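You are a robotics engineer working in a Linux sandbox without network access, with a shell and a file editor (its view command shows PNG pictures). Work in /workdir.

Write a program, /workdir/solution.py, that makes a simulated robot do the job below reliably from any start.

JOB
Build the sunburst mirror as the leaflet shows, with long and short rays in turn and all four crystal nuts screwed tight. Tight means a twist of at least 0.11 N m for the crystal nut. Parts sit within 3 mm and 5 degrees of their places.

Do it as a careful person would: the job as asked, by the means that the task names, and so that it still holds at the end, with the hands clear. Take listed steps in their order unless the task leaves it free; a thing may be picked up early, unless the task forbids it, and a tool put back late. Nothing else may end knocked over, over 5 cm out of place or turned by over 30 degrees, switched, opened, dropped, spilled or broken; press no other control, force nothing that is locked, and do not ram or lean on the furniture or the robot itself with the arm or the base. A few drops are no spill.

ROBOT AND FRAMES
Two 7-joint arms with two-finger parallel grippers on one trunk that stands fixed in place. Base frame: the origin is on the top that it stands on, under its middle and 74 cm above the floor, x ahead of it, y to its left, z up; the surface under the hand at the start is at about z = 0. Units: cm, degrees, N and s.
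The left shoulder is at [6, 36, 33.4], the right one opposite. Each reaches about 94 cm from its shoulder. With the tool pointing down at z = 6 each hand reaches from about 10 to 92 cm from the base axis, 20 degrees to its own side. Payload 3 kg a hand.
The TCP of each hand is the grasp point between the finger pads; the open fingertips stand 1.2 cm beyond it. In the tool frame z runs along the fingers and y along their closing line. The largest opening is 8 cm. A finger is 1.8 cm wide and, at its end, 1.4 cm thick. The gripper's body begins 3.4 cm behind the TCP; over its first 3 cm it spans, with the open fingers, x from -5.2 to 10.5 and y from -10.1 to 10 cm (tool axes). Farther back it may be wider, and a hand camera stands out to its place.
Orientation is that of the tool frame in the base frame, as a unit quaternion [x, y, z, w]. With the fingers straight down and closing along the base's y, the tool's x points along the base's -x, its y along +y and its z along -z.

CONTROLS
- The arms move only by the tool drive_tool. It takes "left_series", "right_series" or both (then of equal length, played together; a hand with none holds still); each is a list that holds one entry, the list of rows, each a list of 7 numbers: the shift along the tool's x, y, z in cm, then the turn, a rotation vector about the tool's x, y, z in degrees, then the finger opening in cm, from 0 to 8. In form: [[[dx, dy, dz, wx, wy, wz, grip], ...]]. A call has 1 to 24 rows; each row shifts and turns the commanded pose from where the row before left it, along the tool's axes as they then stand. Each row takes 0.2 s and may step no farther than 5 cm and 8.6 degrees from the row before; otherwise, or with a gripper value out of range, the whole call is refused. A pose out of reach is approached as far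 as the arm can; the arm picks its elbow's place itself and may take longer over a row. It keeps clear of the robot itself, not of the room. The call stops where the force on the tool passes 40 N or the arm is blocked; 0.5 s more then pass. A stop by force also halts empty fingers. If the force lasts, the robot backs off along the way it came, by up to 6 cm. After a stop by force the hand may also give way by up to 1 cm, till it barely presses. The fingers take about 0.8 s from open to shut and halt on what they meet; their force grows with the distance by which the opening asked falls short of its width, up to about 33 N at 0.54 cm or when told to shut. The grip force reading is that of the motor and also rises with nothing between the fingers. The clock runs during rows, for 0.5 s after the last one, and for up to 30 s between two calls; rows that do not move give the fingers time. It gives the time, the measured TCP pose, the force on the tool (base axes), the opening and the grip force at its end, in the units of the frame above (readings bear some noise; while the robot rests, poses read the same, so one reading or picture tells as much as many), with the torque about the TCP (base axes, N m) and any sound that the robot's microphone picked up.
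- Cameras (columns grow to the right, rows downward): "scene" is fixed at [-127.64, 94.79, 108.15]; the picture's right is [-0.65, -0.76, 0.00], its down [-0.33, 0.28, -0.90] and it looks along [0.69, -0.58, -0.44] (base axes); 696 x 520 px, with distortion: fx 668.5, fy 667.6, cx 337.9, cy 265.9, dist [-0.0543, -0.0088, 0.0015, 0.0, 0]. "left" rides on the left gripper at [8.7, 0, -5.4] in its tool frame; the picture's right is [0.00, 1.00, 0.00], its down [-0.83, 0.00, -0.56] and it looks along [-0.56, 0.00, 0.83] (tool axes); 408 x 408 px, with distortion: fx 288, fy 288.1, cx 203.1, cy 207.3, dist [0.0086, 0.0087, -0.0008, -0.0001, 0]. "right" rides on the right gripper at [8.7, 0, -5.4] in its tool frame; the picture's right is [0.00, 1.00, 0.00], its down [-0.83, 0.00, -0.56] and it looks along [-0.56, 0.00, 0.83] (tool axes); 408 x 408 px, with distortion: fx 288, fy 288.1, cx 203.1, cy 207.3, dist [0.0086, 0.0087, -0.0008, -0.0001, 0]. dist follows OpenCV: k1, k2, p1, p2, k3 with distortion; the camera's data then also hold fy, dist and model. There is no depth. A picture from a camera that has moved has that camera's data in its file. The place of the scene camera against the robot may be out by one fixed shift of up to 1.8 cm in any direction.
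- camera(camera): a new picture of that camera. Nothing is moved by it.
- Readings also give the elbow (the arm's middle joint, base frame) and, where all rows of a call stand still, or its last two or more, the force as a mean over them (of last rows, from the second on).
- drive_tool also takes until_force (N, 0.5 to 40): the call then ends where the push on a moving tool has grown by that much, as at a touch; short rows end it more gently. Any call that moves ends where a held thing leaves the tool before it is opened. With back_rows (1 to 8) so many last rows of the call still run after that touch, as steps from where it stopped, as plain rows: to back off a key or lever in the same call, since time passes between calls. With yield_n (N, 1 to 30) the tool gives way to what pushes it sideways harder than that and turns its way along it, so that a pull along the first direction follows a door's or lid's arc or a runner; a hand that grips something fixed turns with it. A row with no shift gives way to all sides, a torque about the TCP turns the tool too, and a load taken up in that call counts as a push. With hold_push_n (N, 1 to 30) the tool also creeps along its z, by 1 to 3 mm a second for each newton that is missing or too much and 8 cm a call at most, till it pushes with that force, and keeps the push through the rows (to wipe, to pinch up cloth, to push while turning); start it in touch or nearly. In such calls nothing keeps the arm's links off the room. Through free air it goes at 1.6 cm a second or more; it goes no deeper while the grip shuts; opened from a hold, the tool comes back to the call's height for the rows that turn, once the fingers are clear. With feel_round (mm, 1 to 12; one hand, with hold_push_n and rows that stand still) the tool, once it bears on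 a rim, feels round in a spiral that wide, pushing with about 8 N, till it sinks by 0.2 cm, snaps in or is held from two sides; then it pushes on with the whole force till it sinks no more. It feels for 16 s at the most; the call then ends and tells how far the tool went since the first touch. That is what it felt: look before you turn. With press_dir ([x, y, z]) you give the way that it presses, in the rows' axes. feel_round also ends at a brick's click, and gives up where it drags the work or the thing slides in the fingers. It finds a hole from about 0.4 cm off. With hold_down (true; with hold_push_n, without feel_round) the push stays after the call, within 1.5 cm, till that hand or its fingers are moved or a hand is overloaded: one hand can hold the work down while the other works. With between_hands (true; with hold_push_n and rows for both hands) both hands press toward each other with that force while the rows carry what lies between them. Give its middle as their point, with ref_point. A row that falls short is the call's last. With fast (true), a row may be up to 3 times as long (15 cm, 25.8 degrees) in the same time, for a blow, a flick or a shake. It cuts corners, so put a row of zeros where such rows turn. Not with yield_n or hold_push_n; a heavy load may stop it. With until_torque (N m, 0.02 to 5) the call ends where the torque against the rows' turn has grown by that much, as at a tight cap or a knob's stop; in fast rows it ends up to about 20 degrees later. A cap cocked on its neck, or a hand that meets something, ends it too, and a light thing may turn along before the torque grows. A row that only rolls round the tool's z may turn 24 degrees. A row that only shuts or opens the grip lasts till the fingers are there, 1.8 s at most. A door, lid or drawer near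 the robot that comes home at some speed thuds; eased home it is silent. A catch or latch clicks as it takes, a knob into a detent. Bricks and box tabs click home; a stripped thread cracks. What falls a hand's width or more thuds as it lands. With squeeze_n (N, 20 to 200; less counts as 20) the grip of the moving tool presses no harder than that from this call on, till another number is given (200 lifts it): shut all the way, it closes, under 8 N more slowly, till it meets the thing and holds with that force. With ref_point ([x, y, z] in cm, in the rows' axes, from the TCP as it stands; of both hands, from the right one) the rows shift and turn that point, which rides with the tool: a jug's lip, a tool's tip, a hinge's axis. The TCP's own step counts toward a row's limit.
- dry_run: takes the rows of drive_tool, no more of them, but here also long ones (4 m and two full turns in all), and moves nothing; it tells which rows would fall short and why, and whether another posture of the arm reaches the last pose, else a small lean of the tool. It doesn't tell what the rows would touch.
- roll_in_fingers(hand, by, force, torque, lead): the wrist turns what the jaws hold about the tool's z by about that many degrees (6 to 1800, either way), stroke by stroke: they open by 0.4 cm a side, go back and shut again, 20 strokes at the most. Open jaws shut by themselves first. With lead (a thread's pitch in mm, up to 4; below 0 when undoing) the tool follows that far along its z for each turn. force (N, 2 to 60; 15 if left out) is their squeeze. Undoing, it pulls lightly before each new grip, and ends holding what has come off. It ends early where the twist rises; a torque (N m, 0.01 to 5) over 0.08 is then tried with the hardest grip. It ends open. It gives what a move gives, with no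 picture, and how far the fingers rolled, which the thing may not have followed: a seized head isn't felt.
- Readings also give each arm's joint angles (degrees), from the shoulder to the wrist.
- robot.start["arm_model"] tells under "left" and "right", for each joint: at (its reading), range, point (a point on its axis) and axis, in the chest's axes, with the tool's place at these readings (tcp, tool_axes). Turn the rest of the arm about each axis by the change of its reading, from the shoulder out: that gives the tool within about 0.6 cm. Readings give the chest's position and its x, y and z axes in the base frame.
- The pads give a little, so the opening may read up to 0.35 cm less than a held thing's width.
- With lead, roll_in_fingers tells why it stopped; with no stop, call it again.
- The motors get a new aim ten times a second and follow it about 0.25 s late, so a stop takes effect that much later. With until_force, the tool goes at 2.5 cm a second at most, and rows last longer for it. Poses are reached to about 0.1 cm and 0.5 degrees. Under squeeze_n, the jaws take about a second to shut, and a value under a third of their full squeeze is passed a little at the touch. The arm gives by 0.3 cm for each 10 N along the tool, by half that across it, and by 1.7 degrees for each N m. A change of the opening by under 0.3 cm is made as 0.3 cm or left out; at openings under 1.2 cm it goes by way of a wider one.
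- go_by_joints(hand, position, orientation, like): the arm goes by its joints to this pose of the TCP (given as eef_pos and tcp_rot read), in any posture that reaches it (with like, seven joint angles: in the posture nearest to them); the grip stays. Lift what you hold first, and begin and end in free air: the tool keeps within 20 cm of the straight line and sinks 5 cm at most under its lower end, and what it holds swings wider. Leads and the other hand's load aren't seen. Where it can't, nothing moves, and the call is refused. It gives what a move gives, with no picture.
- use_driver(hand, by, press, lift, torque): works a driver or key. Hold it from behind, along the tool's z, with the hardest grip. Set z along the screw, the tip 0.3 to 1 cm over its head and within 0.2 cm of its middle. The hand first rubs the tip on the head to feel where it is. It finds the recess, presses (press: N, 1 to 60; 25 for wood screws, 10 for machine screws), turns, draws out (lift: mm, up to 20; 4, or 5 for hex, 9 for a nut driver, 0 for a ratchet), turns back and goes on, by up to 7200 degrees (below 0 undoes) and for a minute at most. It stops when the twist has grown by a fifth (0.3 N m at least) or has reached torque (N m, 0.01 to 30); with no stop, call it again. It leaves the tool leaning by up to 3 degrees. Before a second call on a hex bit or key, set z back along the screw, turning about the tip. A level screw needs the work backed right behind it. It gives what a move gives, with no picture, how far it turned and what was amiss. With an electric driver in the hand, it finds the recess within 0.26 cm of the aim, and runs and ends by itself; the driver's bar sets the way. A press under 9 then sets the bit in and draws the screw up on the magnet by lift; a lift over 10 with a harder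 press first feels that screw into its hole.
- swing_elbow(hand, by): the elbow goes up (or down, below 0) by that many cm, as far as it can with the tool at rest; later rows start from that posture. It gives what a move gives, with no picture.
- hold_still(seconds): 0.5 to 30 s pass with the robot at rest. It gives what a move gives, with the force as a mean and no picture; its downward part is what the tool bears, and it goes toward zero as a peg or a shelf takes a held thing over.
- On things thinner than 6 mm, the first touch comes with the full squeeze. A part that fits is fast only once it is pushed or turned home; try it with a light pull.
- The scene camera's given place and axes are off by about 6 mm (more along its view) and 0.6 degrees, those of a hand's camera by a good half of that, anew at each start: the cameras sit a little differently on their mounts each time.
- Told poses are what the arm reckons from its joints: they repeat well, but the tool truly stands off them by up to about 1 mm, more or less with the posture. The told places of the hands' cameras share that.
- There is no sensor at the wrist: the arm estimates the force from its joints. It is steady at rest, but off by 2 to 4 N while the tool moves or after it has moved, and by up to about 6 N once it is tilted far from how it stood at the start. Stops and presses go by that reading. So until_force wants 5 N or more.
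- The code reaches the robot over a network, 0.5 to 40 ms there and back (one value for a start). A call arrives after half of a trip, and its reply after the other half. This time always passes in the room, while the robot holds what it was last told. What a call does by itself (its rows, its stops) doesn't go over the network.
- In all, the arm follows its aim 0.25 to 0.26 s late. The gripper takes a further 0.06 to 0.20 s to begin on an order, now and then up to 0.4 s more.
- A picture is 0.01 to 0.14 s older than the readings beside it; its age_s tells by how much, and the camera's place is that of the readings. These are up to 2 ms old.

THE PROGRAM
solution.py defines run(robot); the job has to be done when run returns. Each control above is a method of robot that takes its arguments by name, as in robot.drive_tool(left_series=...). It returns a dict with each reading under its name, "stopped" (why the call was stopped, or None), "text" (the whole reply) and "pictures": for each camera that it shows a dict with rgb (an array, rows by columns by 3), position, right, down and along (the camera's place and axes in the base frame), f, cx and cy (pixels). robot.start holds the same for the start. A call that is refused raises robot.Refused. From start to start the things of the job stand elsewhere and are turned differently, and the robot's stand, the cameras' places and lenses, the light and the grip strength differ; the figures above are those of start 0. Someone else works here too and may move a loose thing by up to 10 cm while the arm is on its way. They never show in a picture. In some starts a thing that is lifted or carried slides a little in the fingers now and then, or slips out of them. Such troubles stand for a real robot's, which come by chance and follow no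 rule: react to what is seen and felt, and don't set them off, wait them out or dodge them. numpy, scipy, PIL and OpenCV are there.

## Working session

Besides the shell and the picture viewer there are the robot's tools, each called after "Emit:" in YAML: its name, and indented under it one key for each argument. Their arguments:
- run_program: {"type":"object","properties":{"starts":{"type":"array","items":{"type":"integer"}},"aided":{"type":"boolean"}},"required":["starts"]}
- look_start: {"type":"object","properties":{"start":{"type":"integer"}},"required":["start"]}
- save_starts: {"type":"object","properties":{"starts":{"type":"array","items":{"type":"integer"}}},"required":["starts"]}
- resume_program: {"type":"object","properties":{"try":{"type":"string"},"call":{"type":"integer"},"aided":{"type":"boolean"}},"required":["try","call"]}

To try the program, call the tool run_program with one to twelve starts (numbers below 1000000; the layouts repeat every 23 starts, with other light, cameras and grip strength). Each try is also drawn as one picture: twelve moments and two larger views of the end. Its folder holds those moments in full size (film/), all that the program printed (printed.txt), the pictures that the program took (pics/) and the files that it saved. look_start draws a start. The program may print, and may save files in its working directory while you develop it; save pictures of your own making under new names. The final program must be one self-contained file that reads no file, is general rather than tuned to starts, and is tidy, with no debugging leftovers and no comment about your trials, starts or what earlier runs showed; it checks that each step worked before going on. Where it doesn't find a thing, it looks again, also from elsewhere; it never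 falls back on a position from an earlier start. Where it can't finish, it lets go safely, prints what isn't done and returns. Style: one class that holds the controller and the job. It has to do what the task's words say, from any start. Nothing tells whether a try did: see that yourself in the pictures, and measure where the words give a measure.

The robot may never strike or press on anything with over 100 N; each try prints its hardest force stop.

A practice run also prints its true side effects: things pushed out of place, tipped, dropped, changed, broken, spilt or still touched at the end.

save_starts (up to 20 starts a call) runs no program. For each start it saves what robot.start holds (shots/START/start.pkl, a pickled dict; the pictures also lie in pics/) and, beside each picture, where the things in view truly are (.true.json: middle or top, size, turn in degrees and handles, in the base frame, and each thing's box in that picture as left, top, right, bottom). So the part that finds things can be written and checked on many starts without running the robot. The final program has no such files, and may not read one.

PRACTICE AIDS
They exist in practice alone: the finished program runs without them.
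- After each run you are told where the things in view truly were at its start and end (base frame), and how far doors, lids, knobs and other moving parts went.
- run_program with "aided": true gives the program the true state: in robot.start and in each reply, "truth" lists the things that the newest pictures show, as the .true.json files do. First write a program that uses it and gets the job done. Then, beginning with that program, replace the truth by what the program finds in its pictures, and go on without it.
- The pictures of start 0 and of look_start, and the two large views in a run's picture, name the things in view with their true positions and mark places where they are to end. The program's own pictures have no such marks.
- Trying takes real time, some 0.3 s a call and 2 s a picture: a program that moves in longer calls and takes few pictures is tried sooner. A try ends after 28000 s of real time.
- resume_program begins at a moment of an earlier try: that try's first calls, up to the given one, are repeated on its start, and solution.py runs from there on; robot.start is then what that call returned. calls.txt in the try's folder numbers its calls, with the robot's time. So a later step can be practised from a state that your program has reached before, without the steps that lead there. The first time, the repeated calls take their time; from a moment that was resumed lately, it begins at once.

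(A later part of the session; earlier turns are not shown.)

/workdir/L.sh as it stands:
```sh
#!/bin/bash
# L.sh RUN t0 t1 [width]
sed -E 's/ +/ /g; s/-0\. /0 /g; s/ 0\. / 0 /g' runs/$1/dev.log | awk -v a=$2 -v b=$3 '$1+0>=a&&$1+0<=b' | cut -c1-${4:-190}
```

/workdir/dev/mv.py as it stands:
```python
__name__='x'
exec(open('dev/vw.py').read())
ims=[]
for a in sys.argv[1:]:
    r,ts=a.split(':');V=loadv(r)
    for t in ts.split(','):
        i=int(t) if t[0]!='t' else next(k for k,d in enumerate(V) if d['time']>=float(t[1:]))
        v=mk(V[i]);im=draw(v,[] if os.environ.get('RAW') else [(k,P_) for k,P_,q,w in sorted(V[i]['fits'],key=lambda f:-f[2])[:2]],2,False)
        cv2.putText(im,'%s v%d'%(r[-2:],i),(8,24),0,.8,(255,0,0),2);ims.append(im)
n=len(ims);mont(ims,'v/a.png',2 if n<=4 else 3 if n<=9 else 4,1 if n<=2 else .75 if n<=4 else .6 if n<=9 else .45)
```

```bash
cd /workdir && RAW=1 python dev/mv.py 021_start104:49,52,53,56,57,58 >/dev/null; sed -n '/^def roll_of/,/^def [a-z]*_[a-z]*(/p' src/c_vision.py; grep -n "^RAY_\|^GEM" src/b_kit.py; sed -n '/^def solids/,/^def placed/p' src/b_kit.py
```

```text
def roll_of(view, ray):
    """0 if a ray's gem faces up. If not, the side of the ray to which it has to be rolled: 1 or -1."""
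    along = np.linspace(-1.5, 1.5, 25) + GEM_AT[ray.kind]
    right, middle, left = (share(colour_at(view, GEM_COLOUR[ray.kind], carry(ray.pose, box(along, [y], [0.8]))))
                           for y in (-0.35, 0, 0.35))
    return 0 if min(right, middle, left) > 0.15 else 1 if right > left else -1


def orient_bare_disc(views, place):
    """Of the twelve turns that fit the disc's slots, the one that also fits its studs."""
    turns = [place @ pose(yaw=angle) for angle in range(0, 360, 30)]
    return max(turns, key=lambda turned: sum(stud_feet(view, turned) for view in views))


def stud_feet(view, place):
10:RAY_START, RAY_END, RAY_HALF_WIDTH, RAY_TOP, RAY_HOLE = -1.09, 4.39, 0.7, 1.2, 0.335
11:GEM_AT = {"long ray": 9.9, "short ray": 6.9}
12:GEM_COLOUR = {"long ray": "pink", "short ray": "blue"}
def solids(kind):
    """Convex bodies, as corner lists, that together hold a part."""
    if kind in GEM_AT:
        gem = GEM_AT[kind]
        return [box((RAY_START, RAY_END), (-RAY_HALF_WIDTH, RAY_HALF_WIDTH), (0, RAY_TOP)),
                np.vstack([box([RAY_END], (-0.6, 0.6), (0, 0.6)), box([gem], (-0.3, 0.3), (0, 0.4))]),
                prism(((0.78, 0.4), (0.78, 0.8), (0.4, 1.1)), 8, x=gem)]
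    if kind == "mirror":
        return [prism(((FLANGE_RADIUS, 0), (FLANGE_RADIUS, FLANGE_TOP), (RIM_OUTER, RIM_TOP)))]
    if kind == "bezel":
        return [prism(((WALL_OUTER + 0.1, 0), (WALL_OUTER + 0.1, WALL_TOP)), 36)]
    if kind == "nut":
        return [prism(NUT_CONE, 16), prism(NUT_CRYSTAL, 8)]
    if kind == "lying nut":
        return [carry(pose(-NUT_MIDDLE, 0, NUT_FLAT, pitch=90) @ pose(yaw=22.5), corners) for corners in solids("nut")]
    return [prism(((PLATE_RADIUS, 0), (PLATE_RADIUS, PLATE_TOP)), 36),
            prism(((WEDGE_RADIUS + 0.1, 0), (WEDGE_RADIUS + 0.1, HUB_TOP)))] + [
        carry(stud_at(angle), prism(((STUD_RADIUS, 0), (STUD_RADIUS, STUD_TOP)), 8)) for angle in STUD_ANGLES]


# An edge is an array of rows (point, tangent). The functions below give the
# edges of a part that show well from the point "eye", all in the part's frame.

def line_edge(start, end, count):
    start, end = np.array(start, float), np.array(end, float)
    points = start + (np.arange(count)[:, None] + 0.5) / count * (end - start)
    return np.hstack([points, np.tile(end - start, (count, 1))])


def round_edge(radius, z, count, x=0.0, y=0.0):
    """A circle that runs anticlockwise; a negative radius makes it run clockwise."""
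    points = ring(abs(radius), z, count, x, y)
    return np.hstack([points, np.cross([0, 0, np.sign(radius)], points - [x, y, z])])


def brink(edge, eye):
    """That share of a level edge whose side face, to its right, is turned away from the eye."""
    return edge[(np.cross(edge[:, 3:], [0, 0, 1]) * (eye - edge[:, :3])).sum(1) < 0]


def front(edge, eye):
    return edge[(np.cross(edge[:, 3:], [0, 0, 1]) * (eye - edge[:, :3])).sum(1) > 0]


def outline(corners, eye, spacing=0.25):
    """Silhouette of a convex body."""
    axes = np.linalg.svd((corners.mean(0) - eye)[None])[2]
    seen = (corners - eye) @ axes.T
    hull = corners[cv2.convexHull(np.float32(seen[:, 1:] / seen[:, :1]), returnPoints=False)[:, 0]]
    return np.vstack([line_edge(start, end, max(1, round(np.linalg.norm(end - start) / spacing)))
                      for start, end in zip(hull, np.roll(hull, -1, 0))])


def moved(edge, place):
    return np.hstack([carry(place, edge[:, :3]), edge[:, 3:] @ place[:3, :3].T])


def disc_edges(eye):
    edges = [brink(round_edge(PLATE_RADIUS, PLATE_TOP, 120), eye), round_edge(HUB_RADIUS, HUB_TOP, 96)]
    wedge = np.vstack([line_edge([4.4, SLOT_HALF_WIDTH, WEDGE_TOP], [6.4, SLOT_HALF_WIDTH, WEDGE_TOP], 5),
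                       line_edge([6.4, -SLOT_HALF_WIDTH, WEDGE_TOP], [4.4, -SLOT_HALF_WIDTH, WEDGE_TOP], 5)])
    back = line_edge([WEDGE_RADIUS, -0.75, WEDGE_TOP], [WEDGE_RADIUS, 0.75, WEDGE_TOP], 4)
    slot = np.vstack([wedge, moved(back, pose(yaw=15))])
    return np.vstack(edges + [brink(moved(slot, pose(yaw=angle)), eye) for angle in range(0, 360, 30)])


def stud_edges(eye):
    profile = (STUD_RADIUS, STUD_TOP - 0.9), (STUD_RADIUS, STUD_TOP - 0.14), (STUD_RADIUS - 0.09, STUD_TOP)
    edge = outline(prism(profile, 12), eye, 0.12)
    return edge[edge[:, 2] > STUD_TOP - 0.85]


def ray_edges(kind, eye):
    half, top = RAY_HALF_WIDTH, RAY_TOP
    ends = [line_edge([RAY_START, half - 0.1, z], [RAY_START, 0.1 - half, z], 6) for z in (top, 0)]
    gem = round_edge(0.75, 0.7, 16, x=GEM_AT[kind])
    return np.vstack([line_edge([RAY_START, -half, top], [RAY_END, -half, top], 18),
                      line_edge([RAY_END, half, top], [RAY_START, half, top], 18),
                      ends[0], front(ends[1], eye), round_edge(-RAY_HOLE, top, 16),
                      gem[gem[:, 0] > GEM_AT[kind] - 0.4]])


def side_edges(eye):
    """A ray that lies on its side."""
    return outline(box((RAY_START, RAY_END), (-RAY_TOP / 2, RAY_TOP / 2), (0, 2 * RAY_HALF_WIDTH)), eye, 0.3)


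def mirror_edges(eye):
    flange = round_edge(FLANGE_RADIUS, FLANGE_TOP, 72)
    hidden = np.linalg.norm((flange[:, :3] + (eye - flange[:, :3]) * (RIM_TOP - FLANGE_TOP)
                             / (eye[2] - FLANGE_TOP))[:, :2], axis=1) < RIM_OUTER + 0.15
    return np.vstack([flange[~hidden], front(round_edge(FLANGE_RADIUS, 0.0, 72), eye),
                      brink(round_edge(RIM_OUTER, RIM_TOP, 72), eye),
                      brink(round_edge(-RIM_INNER, RIM_TOP, 72), eye)])


def bezel_edges(eye):
    floor = np.vstack([round_edge(-BEZEL_INNER, BEZEL_FLOOR, 90), front(round_edge(-BEZEL_INNER, 0.0, 90), eye)]
                      + [round_edge(-BEZEL_HOLE, BEZEL_FLOOR, 14, *stud_at(angle)[:2, 3]) for angle in STUD_ANGLES])
    rise = (WALL_TOP - floor[:, 2:3]) / (eye[2] - floor[:, 2:3])
    hidden = np.linalg.norm((floor[:, :3] + (eye - floor[:, :3]) * rise)[:, :2], axis=1) > WALL_INNER - 0.05
    return np.vstack([floor[~hidden], brink(round_edge(WALL_OUTER, WALL_TOP, 120), eye),
                      brink(round_edge(-WALL_INNER, WALL_TOP, 120), eye)])


def nut_edges(eye):
    cone, crystal = (outline(corners, eye, 0.2) for corners in solids("nut"))
    rise = (1.7 - cone[:, 2:3]) / (eye[2] - cone[:, 2:3])
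    hidden = np.linalg.norm((cone[:, :3] + (eye - cone[:, :3]) * rise)[:, :2], axis=1) < 1.2
    return np.vstack([cone[~hidden], crystal[crystal[:, 2] > 1.6]])


def lying_nut_edges(eye):
    cone, crystal = (outline(corners, eye, 0.2) for corners in solids("lying nut"))
    sight = cone[:, :3] - eye
    aside = np.linalg.norm(np.cross(sight, [0, 0, NUT_FLAT] - eye), axis=1) / np.linalg.norm(sight, axis=1)
    return np.vstack([cone[aside > 1.2], crystal[crystal[:, 0] > -0.6]])


def edges_of(kind, eye):
    if kind in GEM_AT:
        return ray_edges(kind, eye)
    return {"disc": disc_edges, "stud": stud_edges, "ray on its side": side_edges, "mirror": mirror_edges,
            "bezel": bezel_edges, "nut": nut_edges, "lying nut": lying_nut_edges}[kind](eye)
```

View /workdir/v/a.png

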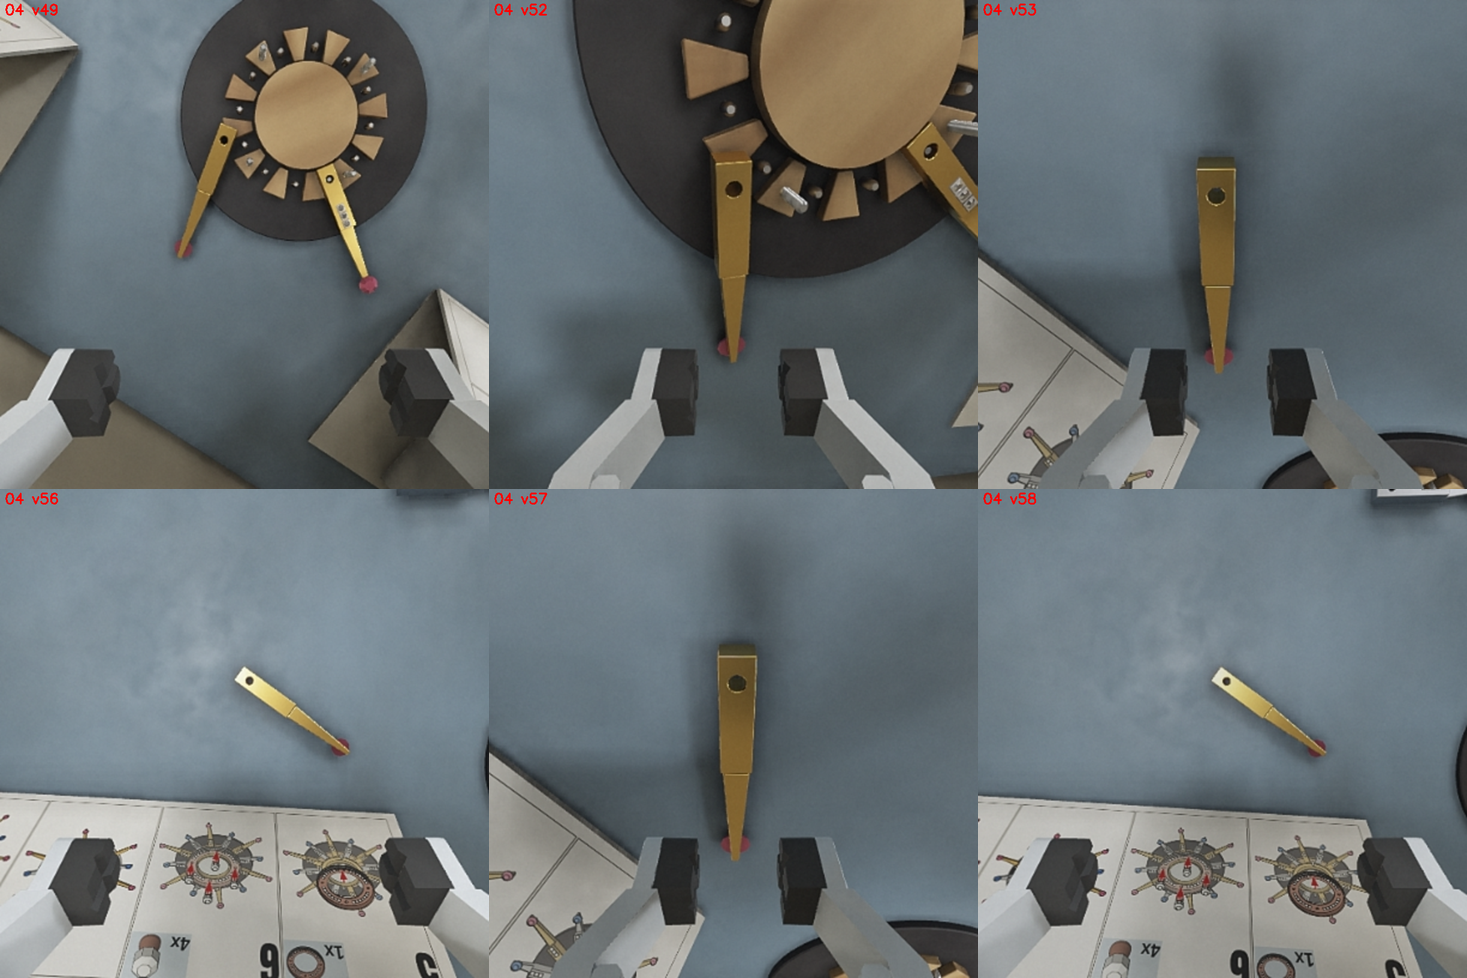

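```bash
cd /workdir && for f in runs/0{1[4-9],2}*/dev.log; do grep -B1 -H "left the tool" $f | grep "left the tool" | sed -E 's/ +/ /g; s/ F \[.*//; s/runs.//; s/.dev.log//' ; done | head -40; ./L.sh 021_start107 440 520 170 | grep -v "fit disc\|turn_to\|<pick\|q0.[0-5]" | cut -c1-150 | sed -E 's/ F \[[^]]*\] T [-0-9.]+//; s/ d \[[^]]*\]//' | head -40
```

```text
014_start4: 575.3 .383 drive 14 (27.90,-7.48,4.77 y51.4 t0.3) w0.00
016_start35: 341.1 .228 drive 24 (39.17,-22.04,5.70 y69.4 t0.5) w0.00
016_start35: 570.3 .385 drive 24 (41.87,-37.86,5.69 y-5.2 t0.4) w0.00
016_start35: 603.3 .402 drive 24 (40.52,-26.41,5.68 y24.2 t0.1) w0.00
016_start43: 629.9 .439 drive 24 (35.49,0.38,4.07 y-120.3 t0.4) w0.00
016_start43: 778.2 .543 drive 10 (33.01,59.65,5.56 y44.2 t0.2) w0.00
016_start44: 150.2 .103 drive 9 (54.41,-0.48,3.80 y-37.7 t0.3) w0.00
016_start44: 797.4 .533 drive 3 (61.12,-4.17,3.63 y-86.7 t0.2) w0.00
017_start35: 121.2 .68 drive 5 (21.47,-1.36,4.16 y66.0 t0.4) w0.00
017_start35: 268.0 .163 drive 12 (18.28,9.17,3.62 y86.6 t0.4) w0.00
017_start35: 560.4 .349 drive 12 (37.75,-12.63,4.06 y-120.4 t0.0) w0.00
017_start43: 576.0 .381 drive 15 (40.79,45.23,3.71 y-91.5 t0.4) w0.00
017_start44:1120.0 .652 drive 24 (40.95,59.57,8.37 y36.4 t0.4) w0.00
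017_start44:1365.3 .735 drive 18 (27.28,-2.43,6.44 y-27.1 t0.0) w0.00
017_start46: 237.9 .148 drive 24 (34.98,-20.79,13.77 y105.5 t31.8) w0.00
021_start104: 140.6 .86 drive 22 (40.64,-13.62,2.49 y74.9 t11.7) w0.00
021_start113: 168.7 .100 drive 21 (35.84,-6.04,3.11 y-69.8 t0.3) w0.00
021_start43: 805.7 .501 drive 2 (22.31,65.05,3.00 y41.8 t0.3) w0.00
 440.7 .269 drive 2 (37.33,-57.10,2.48 y-87.6 t0.3) w1.30 q [ 18 -1 157 52] 
 440.7 put_in
 443.7 .270 drive 11 (41.58,-41.63,9.54 y-59.7 t0.3) w1.30 q [ 1 8 163 51] 
 443.7 DROP long ray (40.03,-38.98,8.08 y-59.7 t0.3)
 445.0 .271 drive 4 (41.95,-34.73,7.24 y-47.5 t0.5) w1.81 q [ 6 11 162 54] 
 445.9 .272 drive 2 (41.88,-34.74,9.75 y-47.5 t0.3) w1.81 q [ 0 14 163 50] 
 447.3 .273 drive 2 (41.88,-34.74,9.74 y-47.5 t0.3) w0.00 q [ 0 14 163 50] 
 448.6 .274 drive 4 (41.91,-34.72,13.74 y-47.5 t0.3) w0.00 q [ -8 14 163 46] 
 448.6 search (39.79,-32.47,8.30 y-47.5 t0.3)
 448.6 search_around (39.79,-32.47,8.30 y-47.5 t0.3)
 451.4 .275 drive 11 (44.75,-31.98,21.98 y6.2 t24.9) w0.00 q [ -3 10 138 -1] 
 453.0 .276 drive 2 (44.75,-31.97,21.98 y6.2 t24.9) w7.99 q [ -3 10 138 -1] 
 453.0 look v57
 455.6 .278 drive 5 (44.84,-39.16,22.02 y35.0 t25.1) w7.99 q [ -6 7 141 -26] 
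 456.6 .279 drive 2 (44.83,-39.13,22.01 y35.0 t25.1) w7.99 q [ -6 7 141 -26] 
 456.6 look v58
 459.4 .281 drive 8 (43.29,-24.90,21.98 y-23.2 t25.1) w7.99 q [ -6 12 141 24] 
 460.3 .282 drive 2 (43.29,-24.92,21.97 y-23.2 t25.1) w7.99 q [ -6 12 141 24] 
 460.3 look v59
 460.3 take_strays [v57 v58 v59] (39.79,-32.47,8.30 y-47.5 t0.3)
 460.3 fit ray on its side q0.78 n162 (44.00,-34.51,0.00 y-103.3 t1.1) 
 460.3 <add None cpu9
 460.3 add long ray
 460.3 pick long ray(44.00,-34.51,0.00 y-103.3 t1.1)
 468.8 .284 drive 2 (43.29,-24.92,21.96 y-23.2 t25.1) w2.37 q [ -6 12 141 24] 
 468.8 free_up long ray(44.00,-34.51,0.00 y-103.3 t1.1)
 468.8 <free_up False cpu6
 468.8 dismiss long ray(44.00,-34.51,0.00 y-103.3 t1.1)
 468.8 search (44.00,-34.51,0.00 y-103.3 t1.1)
 468.8 search_around (44.00,-34.51,0.00 y-103.3 t1.1)
 476.7 .285 drive 5 (49.02,-34.28,22.03 y2.1 t25.0) w2.37 q [ 3 8 130 1] 
 478.2 .286 drive 2 (49.02,-34.27,22.03 y2.1 t25.0) w7.98 q [ 3 8 130 1] 
 478.2 look v60
 480.6 .288 drive 5 (42.75,-40.69,21.94 y32.9 t24.6) w7.98 q [ -9 5 145 -26] 
 481.5 .289 drive 2 (42.77,-40.67,21.93 y32.9 t24.6) w7.98 q [ -9 5 145 -26] 
 481.5 look v61
 484.9 .291 drive 11 (48.06,-27.22,22.02 y-28.3 t24.8) w7.98 q [ 1 9 134 26] 
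 485.8 .292 drive 2 (48.06,-27.24,22.01 y-28.3 t25.0) w7.98 q [ 1 9 134 26] 
 485.8 look v62
 485.8 take_strays [v60 v61 v62] (44.00,-34.51,0.00 y-103.3 t1.1)
```

```bash
cd /workdir && ./L.sh 021_start110 520 1010 170 | grep -E "DROP|take_str|pick [a-z]|recogn|close_on|park|fit lying|free_up|dismiss|look v|sink" | grep -v "q0.[0-5]" | cut -c1-150 | sed -E 's/ F \[[^]]*\] T [-0-9.]+//; s/ d \[[^]]*\]//' | awk '/look v/{printf "%s ", $3; next}{print}' | head -90
```

```text
 523.0 DROP mirror (37.54,-17.13,1.32 y76.7 t0.5)
v77 v78  534.3 pick mirror(37.35,-16.42,0.00 y0.0 t0.0)
 538.7 recognise mirror(37.35,-16.42,0.00 y0.0 t0.0)
v79  538.7 <recognise True cpu0
 538.7 close_on mirror(37.37,-16.32,0.00 y1.0 t0.0) (39.53,-19.92,1.85 y31.0 t0.0)
 546.5 DROP mirror (36.30,0.92,3.85 y9.3 t0.2)
v80 v81 v82  561.5 take_strays [v80 v81 v82] (33.82,7.05,7.00 y11.9 t0.1)
v83  566.3 pick mirror(37.53,-2.87,0.16 y4.3 t5.0)
 570.1 recognise mirror(37.53,-2.87,0.16 y4.3 t5.0)
v84  570.1 dismiss mirror(37.53,-2.87,0.16 y4.3 t5.0)
v85 v86 v87  580.3 take_strays [v85 v86 v87] (37.53,-2.87,0.16 y4.3 t5.0)
 580.3 <recognise False cpu3
v88  585.5 pick mirror(37.54,-2.65,1.17 y-0.7 t9.4)
 590.2 recognise mirror(37.54,-2.65,1.17 y-0.7 t9.4)
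v89  590.2 <recognise True cpu0
 590.2 close_on mirror(37.51,-2.65,1.22 y-0.9 t12.4) (39.44,-6.61,2.50 y29.0 t12.4)
 596.3 park
v90 v91  608.6 pick mirror(31.90,-19.24,0.00 y48.0 t0.0)
 613.9 recognise mirror(31.90,-19.24,0.00 y48.0 t0.0)
v92  613.9 <recognise True cpu0
 613.9 close_on mirror(31.98,-19.37,0.00 y49.1 t0.0) (30.61,-15.40,1.85 y19.1 t0.0)
v93 v94  624.2 sink (0.00,0.00,1.93 y0.0 t0.0)
v95  628.0 <sink True cpu0
v96  630.7 pick bezel(60.16,13.61,0.00 y36.0 t0.0)
 634.2 recognise bezel(60.16,13.61,0.00 y36.0 t0.0)
v97  634.2 <recognise True cpu0
 634.2 close_on bezel(60.17,13.63,0.00 y35.6 t0.0) (60.85,6.71,2.00 y5.6 t0.0)
v98 v99  644.4 sink (0.00,0.00,2.23 y0.0 t0.0)
v100  647.6 <sink True cpu0
v101  650.2 pick nut(21.42,-64.59,0.00 y-1.7 t0.0)
v102  664.6 recognise nut(21.42,-64.59,0.00 y-1.7 t0.0)
v103  664.6 <recognise True cpu1
 664.6 close_on nut(21.73,-64.58,0.00 y17.2 t0.0) (21.73,-64.58,2.90 y-50.3 t0.0)
 681.1 DROP nut (24.98,1.23,4.24 y177.3 t0.3)
v104 v105 v106  701.2 take_strays [v104 v105 v106] (28.14,7.31,6.91 y177.3 t0.1)
 701.2 fit lying nut q0.72 n166 (25.72,2.27,1.81 y-152.3 t0.4) 
 701.2 fit lying nut q0.62 n164 (38.20,14.44,0.52 y142.0 t0.1) 
 701.2 fit lying nut q0.61 n171 (30.92,18.87,-0.07 y103.3 t0.1) 
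 701.2 pick nut(25.77,2.28,0.82 y33.5 t0.6)
 709.8 recognise nut(25.77,2.28,0.82 y33.5 t0.6)
v107  709.8 <recognise True cpu0
 709.8 close_on nut(25.72,2.32,0.70 y39.8 t0.4) (25.72,2.35,3.60 y62.3 t0.4)
 716.8 park
v108  726.2 pick nut(12.96,13.52,0.00 y59.5 t0.0)
 728.5 recognise nut(12.96,13.52,0.00 y59.5 t0.0)
v109  728.5 <recognise True cpu1
 728.5 close_on nut(12.92,13.64,0.00 y62.0 t0.0) (12.92,13.64,2.90 y84.5 t0.0)
 737.3 DROP nut (33.11,9.85,4.35 y13.4 t0.1)
v110 v111 v112  755.0 take_strays [v110 v111 v112] (38.80,7.07,7.01 y-0.7 t0.2)
 755.0 fit lying nut q0.70 n172 (33.26,9.71,3.27 y-9.7 t0.2) 
 755.0 fit lying nut q0.63 n172 (42.52,15.30,0.03 y41.9 t0.0) 
 755.0 fit lying nut q0.62 n174 (45.33,3.72,0.08 y-13.8 t0.2) 
 755.0 fit lying nut q0.61 n170 (41.56,11.18,0.46 y-50.1 t0.5) 
 755.0 fit lying nut q0.60 n176 (42.27,4.54,1.00 y168.5 t0.3) 
 755.0 pick nut(33.30,9.74,2.30 y15.3 t0.2)
 762.8 recognise nut(33.30,9.74,2.30 y15.3 t0.2)
v113  762.8 <recognise True cpu0
 762.8 close_on nut(33.29,9.77,2.17 y12.8 t0.2) (33.28,9.77,5.07 y35.3 t0.2)
 768.6 park
v114  778.4 pick nut(12.95,13.42,0.00 y59.5 t0.0)
 779.5 recognise nut(12.95,13.42,0.00 y59.5 t0.0)
v115  779.5 <recognise True cpu1
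 779.5 close_on nut(12.96,13.46,0.00 y58.4 t0.0) (12.96,13.46,2.90 y80.9 t0.0)
v116 v117  790.4 sink (1.48,-5.51,2.63 y-75.0 t0.0)
v118  940.3 pick nut(36.77,-65.18,0.00 y-2.1 t0.0)
v119  954.6 recognise nut(36.77,-65.18,0.00 y-2.1 t0.0)
v120  954.6 <recognise True cpu1
 954.6 close_on nut(37.09,-65.30,0.00 y-5.6 t0.0) (37.09,-65.30,2.90 y-28.1 t0.0)
 970.1 DROP nut (29.85,5.20,4.60 y86.5 t0.4)
v121 v122 v123  988.8 take_strays [v121 v122 v123] (33.08,11.00,6.92 y87.0 t0.3)
 988.8 fit lying nut q0.86 n168 (32.64,7.67,2.14 y19.1 t0.8) 
 988.8 fit lying nut q0.62 n170 (42.53,15.31,-0.00 y41.6 t0.0) 
 988.8 fit lying nut q0.60 n151 (41.76,11.42,0.08 y-49.2 t0.2) 
 988.8 pick lying nut(32.64,7.67,2.14 y19.1 t0.8)
 994.0 free_up lying nut(32.64,7.67,2.14 y19.1 t0.8)
 994.0 <free_up False cpu0
 994.0 dismiss lying nut(32.64,7.67,2.14 y19.1 t0.8)
v124 v125 v126 1004.6 take_strays [v124 v125 v126] (32.64,7.67,2.14 y19.1 t0.8)
1004.6 fit lying nut q0.62 n168 (38.10,14.39,0.73 y141.4 t0.4) 
1004.6 pick lying nut(38.10,14.39,0.73 y141.4 t0.4)
1009.3 free_up lying nut(38.10,14.39,0.73 y141.4 t0.4)
1009.3 <free_up False cpu0
1009.3 dismiss lying nut(38.10,14.39,0.73 y141.4 t0.4)
```

```bash
cd /workdir && python dev/mv.py 021_start107:57,59,60 021_start110:121,122,124 >/dev/null; sed -n '/^def find_landmarks/,/^def roll_of/p' src/c_vision.py; sed -n 1,30p src/b_kit.py
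```

```text
def find_landmarks(views, kind, middle, others):
    """Points in space around a spot at which the views agree on a landmark that belongs to no known part."""
    (*_, lowest), radius = LANDMARKS["lying nut" if kind == "nut" else kind]
    cell, heights = 0.125, lowest + np.arange(0, 4.5, 0.35)
    steps = np.arange(-20, 20, cell)
    grid = carry(levelled(middle), box(steps, steps, [0])).reshape(len(steps), len(steps), 3)
    known = [placed_solids([part])[-1] for part in others if part.kind.endswith(kind)]
    scores = np.zeros((len(heights), *grid.shape[:2]))
    for view in views:
        hidden = covered(view, known, 3)
        for score, z in zip(scores, heights):
            if kind in GEM_AT:
                colour = colour_at(view, GEM_COLOUR[kind], grid + [0, 0, z], hidden)
                score += ring_share(colour, 0, radius, cell) - ring_share(colour, 1.2, 1.7, cell) - 0.003 * z
            else:
                score += roundness(view, grid + [0, 0, z], radius, cell, hidden) - 0.003 * z
    return [grid[index] + [0, 0, heights[scores[:, index[0], index[1]].argmax()]]
            for index in peaks(scores.max(0), 0.07 * len(views), 12)]


def fit_stray(views, kind, start):
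    """Fit a part that may be tilted and lie on others; a ray may also be on its side."""
    tipped = (2, 5) if kind in GEM_AT else (2, 2) if kind.endswith("nut") else (6, 6)
    reaches = [max(1.5, length * pixels_per_cm(views[0], start)) for length in (0.5, 0.3, 0.15, 0.08)]
    return max((fit_edges(views, shape, start, (0.5, 0.5, 0.3, *tipped, 8), reaches)
                for shape in [kind] + ["ray on its side"] * (kind in GEM_AT)), key=lambda fit: fit.quality)


def stray_at(views, kind, point):
    """The part of a kind that fits best around a landmark."""
    options = []
    for name in [kind] + ["lying nut"] * (kind == "nut"):
        yaws = range(0, TURN_PERIOD.get(name, 360), {"mirror": 360, "nut": 15, "lying nut": 10}.get(name, 2))
        starts = [pose(*point, yaw, pitch) @ pose(*np.negative(LANDMARKS[name][0]))
                  for yaw in yaws for pitch in (range(-12, 25, 6) if kind in GEM_AT else [0])]
        starts = [start for start in starts if start[2, 3] > -0.6]
        if starts:
            start = max(starts, key=lambda place: sum(edge_score(view, name, place) for view in views))
            options.append((fit_stray(views, name, start), name))
    fit, name = max(options, key=lambda option: option[0].count * (option[0].quality - 0.5))
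    part = new_part(name, fit.pose, stray=True)
    part.quality = fit.quality
    return part


def roll_of(view, ray):

# ----------------------------------------------------- the parts of the kit

PLATE_RADIUS, PLATE_TOP = 10.2, 0.59
HUB_RADIUS, HUB_TOP = 4.05, 1.93
SLOT_HALF_WIDTH, WEDGE_RADIUS, WEDGE_TOP = 0.773, 6.6, 1.34
PIN_CIRCLE = 5.3
STUD_CIRCLE, STUD_RADIUS, STUD_TOP = 5.7, 0.25, 3.48
STUD_ANGLES = (15, 105, 195, 285)
RAY_START, RAY_END, RAY_HALF_WIDTH, RAY_TOP, RAY_HOLE = -1.09, 4.39, 0.7, 1.2, 0.335
GEM_AT = {"long ray": 9.9, "short ray": 6.9}
GEM_COLOUR = {"long ray": "pink", "short ray": "blue"}
FLANGE_RADIUS, FLANGE_TOP, RIM_INNER, RIM_OUTER, RIM_TOP = 5.37, 0.3, 4.07, 4.32, 1.62
BEZEL_INNER, BEZEL_FLOOR, BEZEL_HOLE, WALL_INNER, WALL_OUTER, WALL_TOP = 4.55, 0.4, 0.35, 6.8, 7.12, 1.58
NUT_CONE = ((0.94, 0.0), (0.6, 1.2))
NUT_CRYSTAL = ((0.65, 1.2), (1.17, 1.68), (1.17, 2.5), (0.62, 3.1))
NUT_MIDDLE, NUT_FLAT = 2.1, 1.08
THREAD_PITCH, THREAD_LENGTH = 0.08, 0.45
KIT = {"long ray": 6, "short ray": 6, "mirror": 1, "bezel": 1, "nut": 4}
LEAFLET_WIDTH, LEAFLET_SLOPE, LEAFLET_TOP = 42.0, 1.9, 28.0


def new_part(kind, place, stray=False):
    """A stray part has fallen: it may lie tilted or on top of others. A nut on its side is a "lying nut"."""
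    return SimpleNamespace(kind=kind, pose=place, stray=stray, rolled=0)


def without(parts, *left_out):
    return [part for part in parts if not any(part is other for other in left_out)]
```

View /workdir/v/a.png

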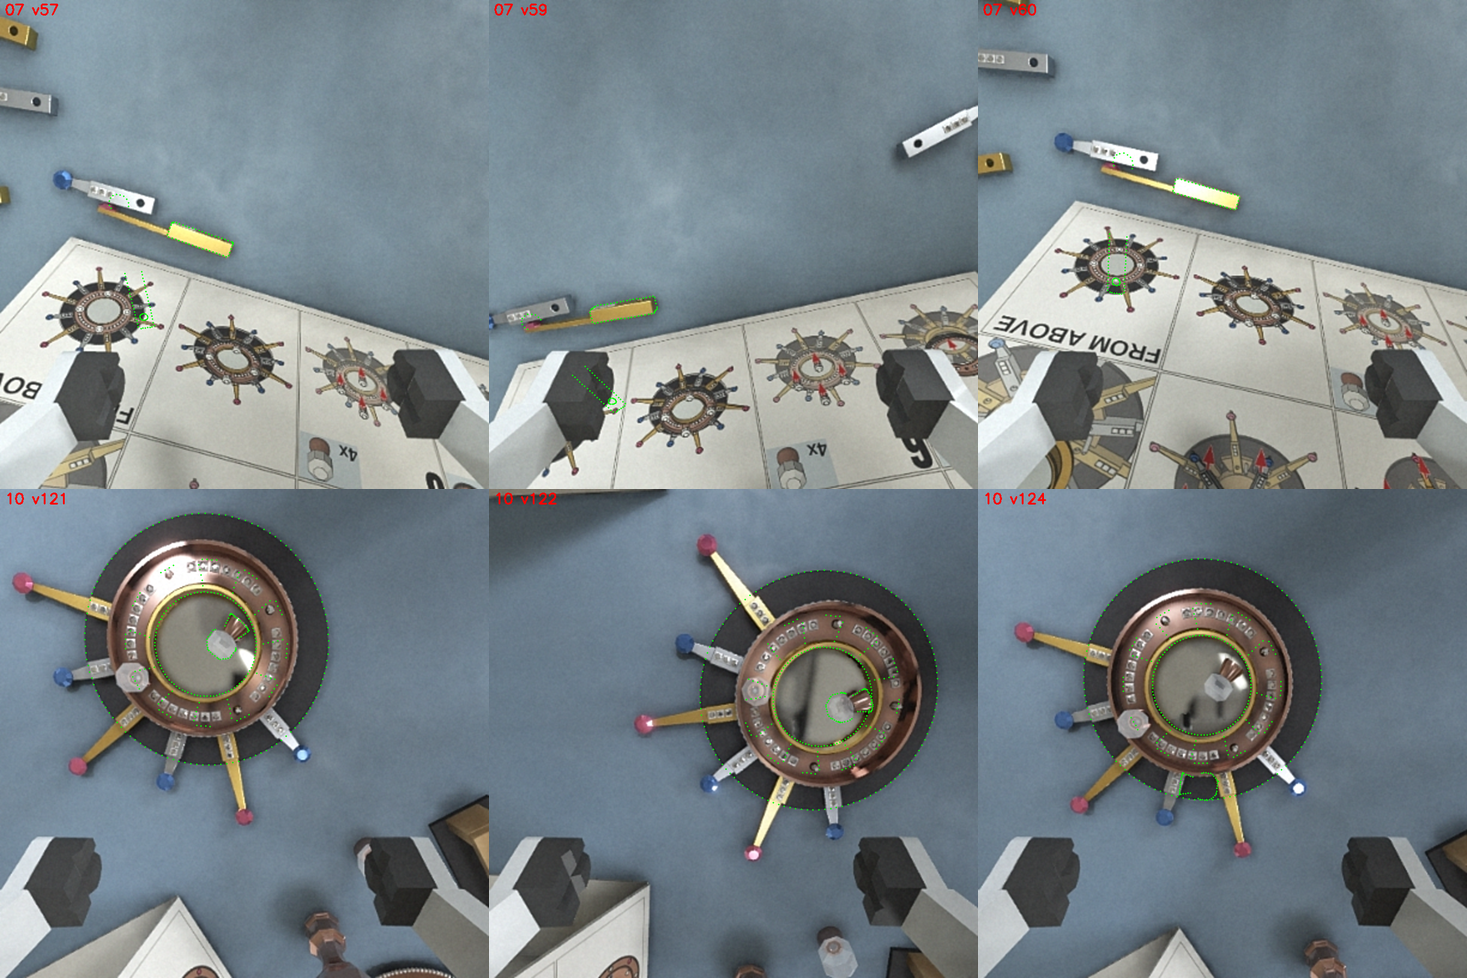

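```bash
cd /workdir && for s in 40 44 113 43; do grep -B1 -A1 "blocked" runs/021_start$s/dev.log | sed -E 's/ +/ /g' | cut -c1-260; echo; done
```

```text
 93.9 .56 drive 2 (26.35,19.18,7.01 y172.1 t11.8) w2.37 F [0.3, -0.1, -0.6] T -0.01 q [ 2 36 168 -57] 
 95.0 .57 drive 13 (26.42,17.54,7.00 y179.9 t10.7) w2.37 F [2.7, -2.7, 0.7] T -0.11 q [ 2 37 169 -61] stopped in row 3 (left hand): the arm was blocked (arm near the robot's body); the commanded pose is now the measured one
 95.9 .58 drive 2 (26.35,19.12,6.99 y172.3 t12.0) w2.37 F [2.5, -0.3, -1.5] T -0.11 q [ 2 35 168 -56] 
--
 286.8 .170 drive 24 (37.35,49.40,6.73 y-21.6 t0.2) w0.36 F [0.5, -0.1, -1.8] T -0.02 q [ 6 -20 166 -54] 
 291.4 .171 drive 21 (60.94,55.73,3.43 y19.2 t0.2) w0.36 F [1.7, 0.6, -0.8] T -0.14 q [ 38 -22 117 -19] stopped in row 21 (left hand): the arm was blocked; the commanded pose is now the measured one
 292.8 .172 drive 4 (55.29,56.35,5.72 y14.7 t0.3) w0.36 F [2.0, -0.6, 0.3] T -0.01 q [ 29 -23 129 -26] 

 92.0 .56 drive 2 (24.94,18.49,6.92 y168.6 t11.8) w2.42 F [1.8, -1.2, 0.2] T -0.01 q [ 2 38 168 -53] 
 93.5 .57 drive 16 (25.32,17.00,6.92 y176.7 t10.7) w2.42 F [1.0, -0.3, -0.5] T -0.19 q [ 2 38 169 -59] stopped in row 3 (left hand): the arm was blocked (arm near the robot's body); the commanded pose is now the measured one
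 94.5 .58 drive 2 (24.92,18.51,6.87 y168.7 t11.9) w2.42 F [1.0, 0.0, 0.4] T -0.09 q [ 2 37 168 -52] 

 96.3 .56 drive 2 (25.05,18.40,7.02 y168.8 t11.8) w2.44 F [1.7, -0.4, -0.4] T 0.3 q [ 2 44 169 -54] 
 97.6 .57 drive 16 (25.07,18.25,7.02 y169.6 t11.9) w2.44 F [1.1, -0.2, -0.1] T 0.01 q [ 2 44 169 -54] stopped in row 2 (left hand): the arm was blocked (arm near the robot's body); the commanded pose is now the measured one
 98.5 .58 drive 2 (25.06,18.41,7.01 y168.7 t11.8) w2.44 F [1.0, -0.7, -1.0] T -0.08 q [ 2 44 169 -54] 
 99.9 .59 drive 16 (25.22,17.89,7.01 y171.6 t11.8) w2.44 F [1.0, 1.2, -0.6] T 0.18 q [ 2 44 169 -55] stopped in row 2 (left hand): the arm was blocked (arm near the robot's body); the commanded pose is now the measured one
 100.8 .60 drive 2 (25.07,18.46,7.01 y168.6 t11.8) w2.44 F [-0.1, -0.2, 0.4] T 0.12 q [ 2 43 169 -54] 

 513.8 .308 drive 4 (10.28,3.07,3.52 y-146.9 t10.1) w0.00 F [-0.1, 0.7, 1.1] T 0.18 q [ 17 40 164 -106] 
 514.8 .309 drive 7 (10.29,3.08,3.12 y-146.9 t10.1) w0.00 F [-0.3, 1.0, 1.1] T 0.07 q [ 19 40 164 -107] stopped in row 3 (left hand): the arm was blocked (arm near the robot's body); the commanded pose is now the measured one
 515.7 .310 drive 2 (10.29,3.08,2.89 y-146.9 t10.1) w0.00 F [-0.6, -1.5, 1.8] T 0.12 q [ 19 40 164 -107] 
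```

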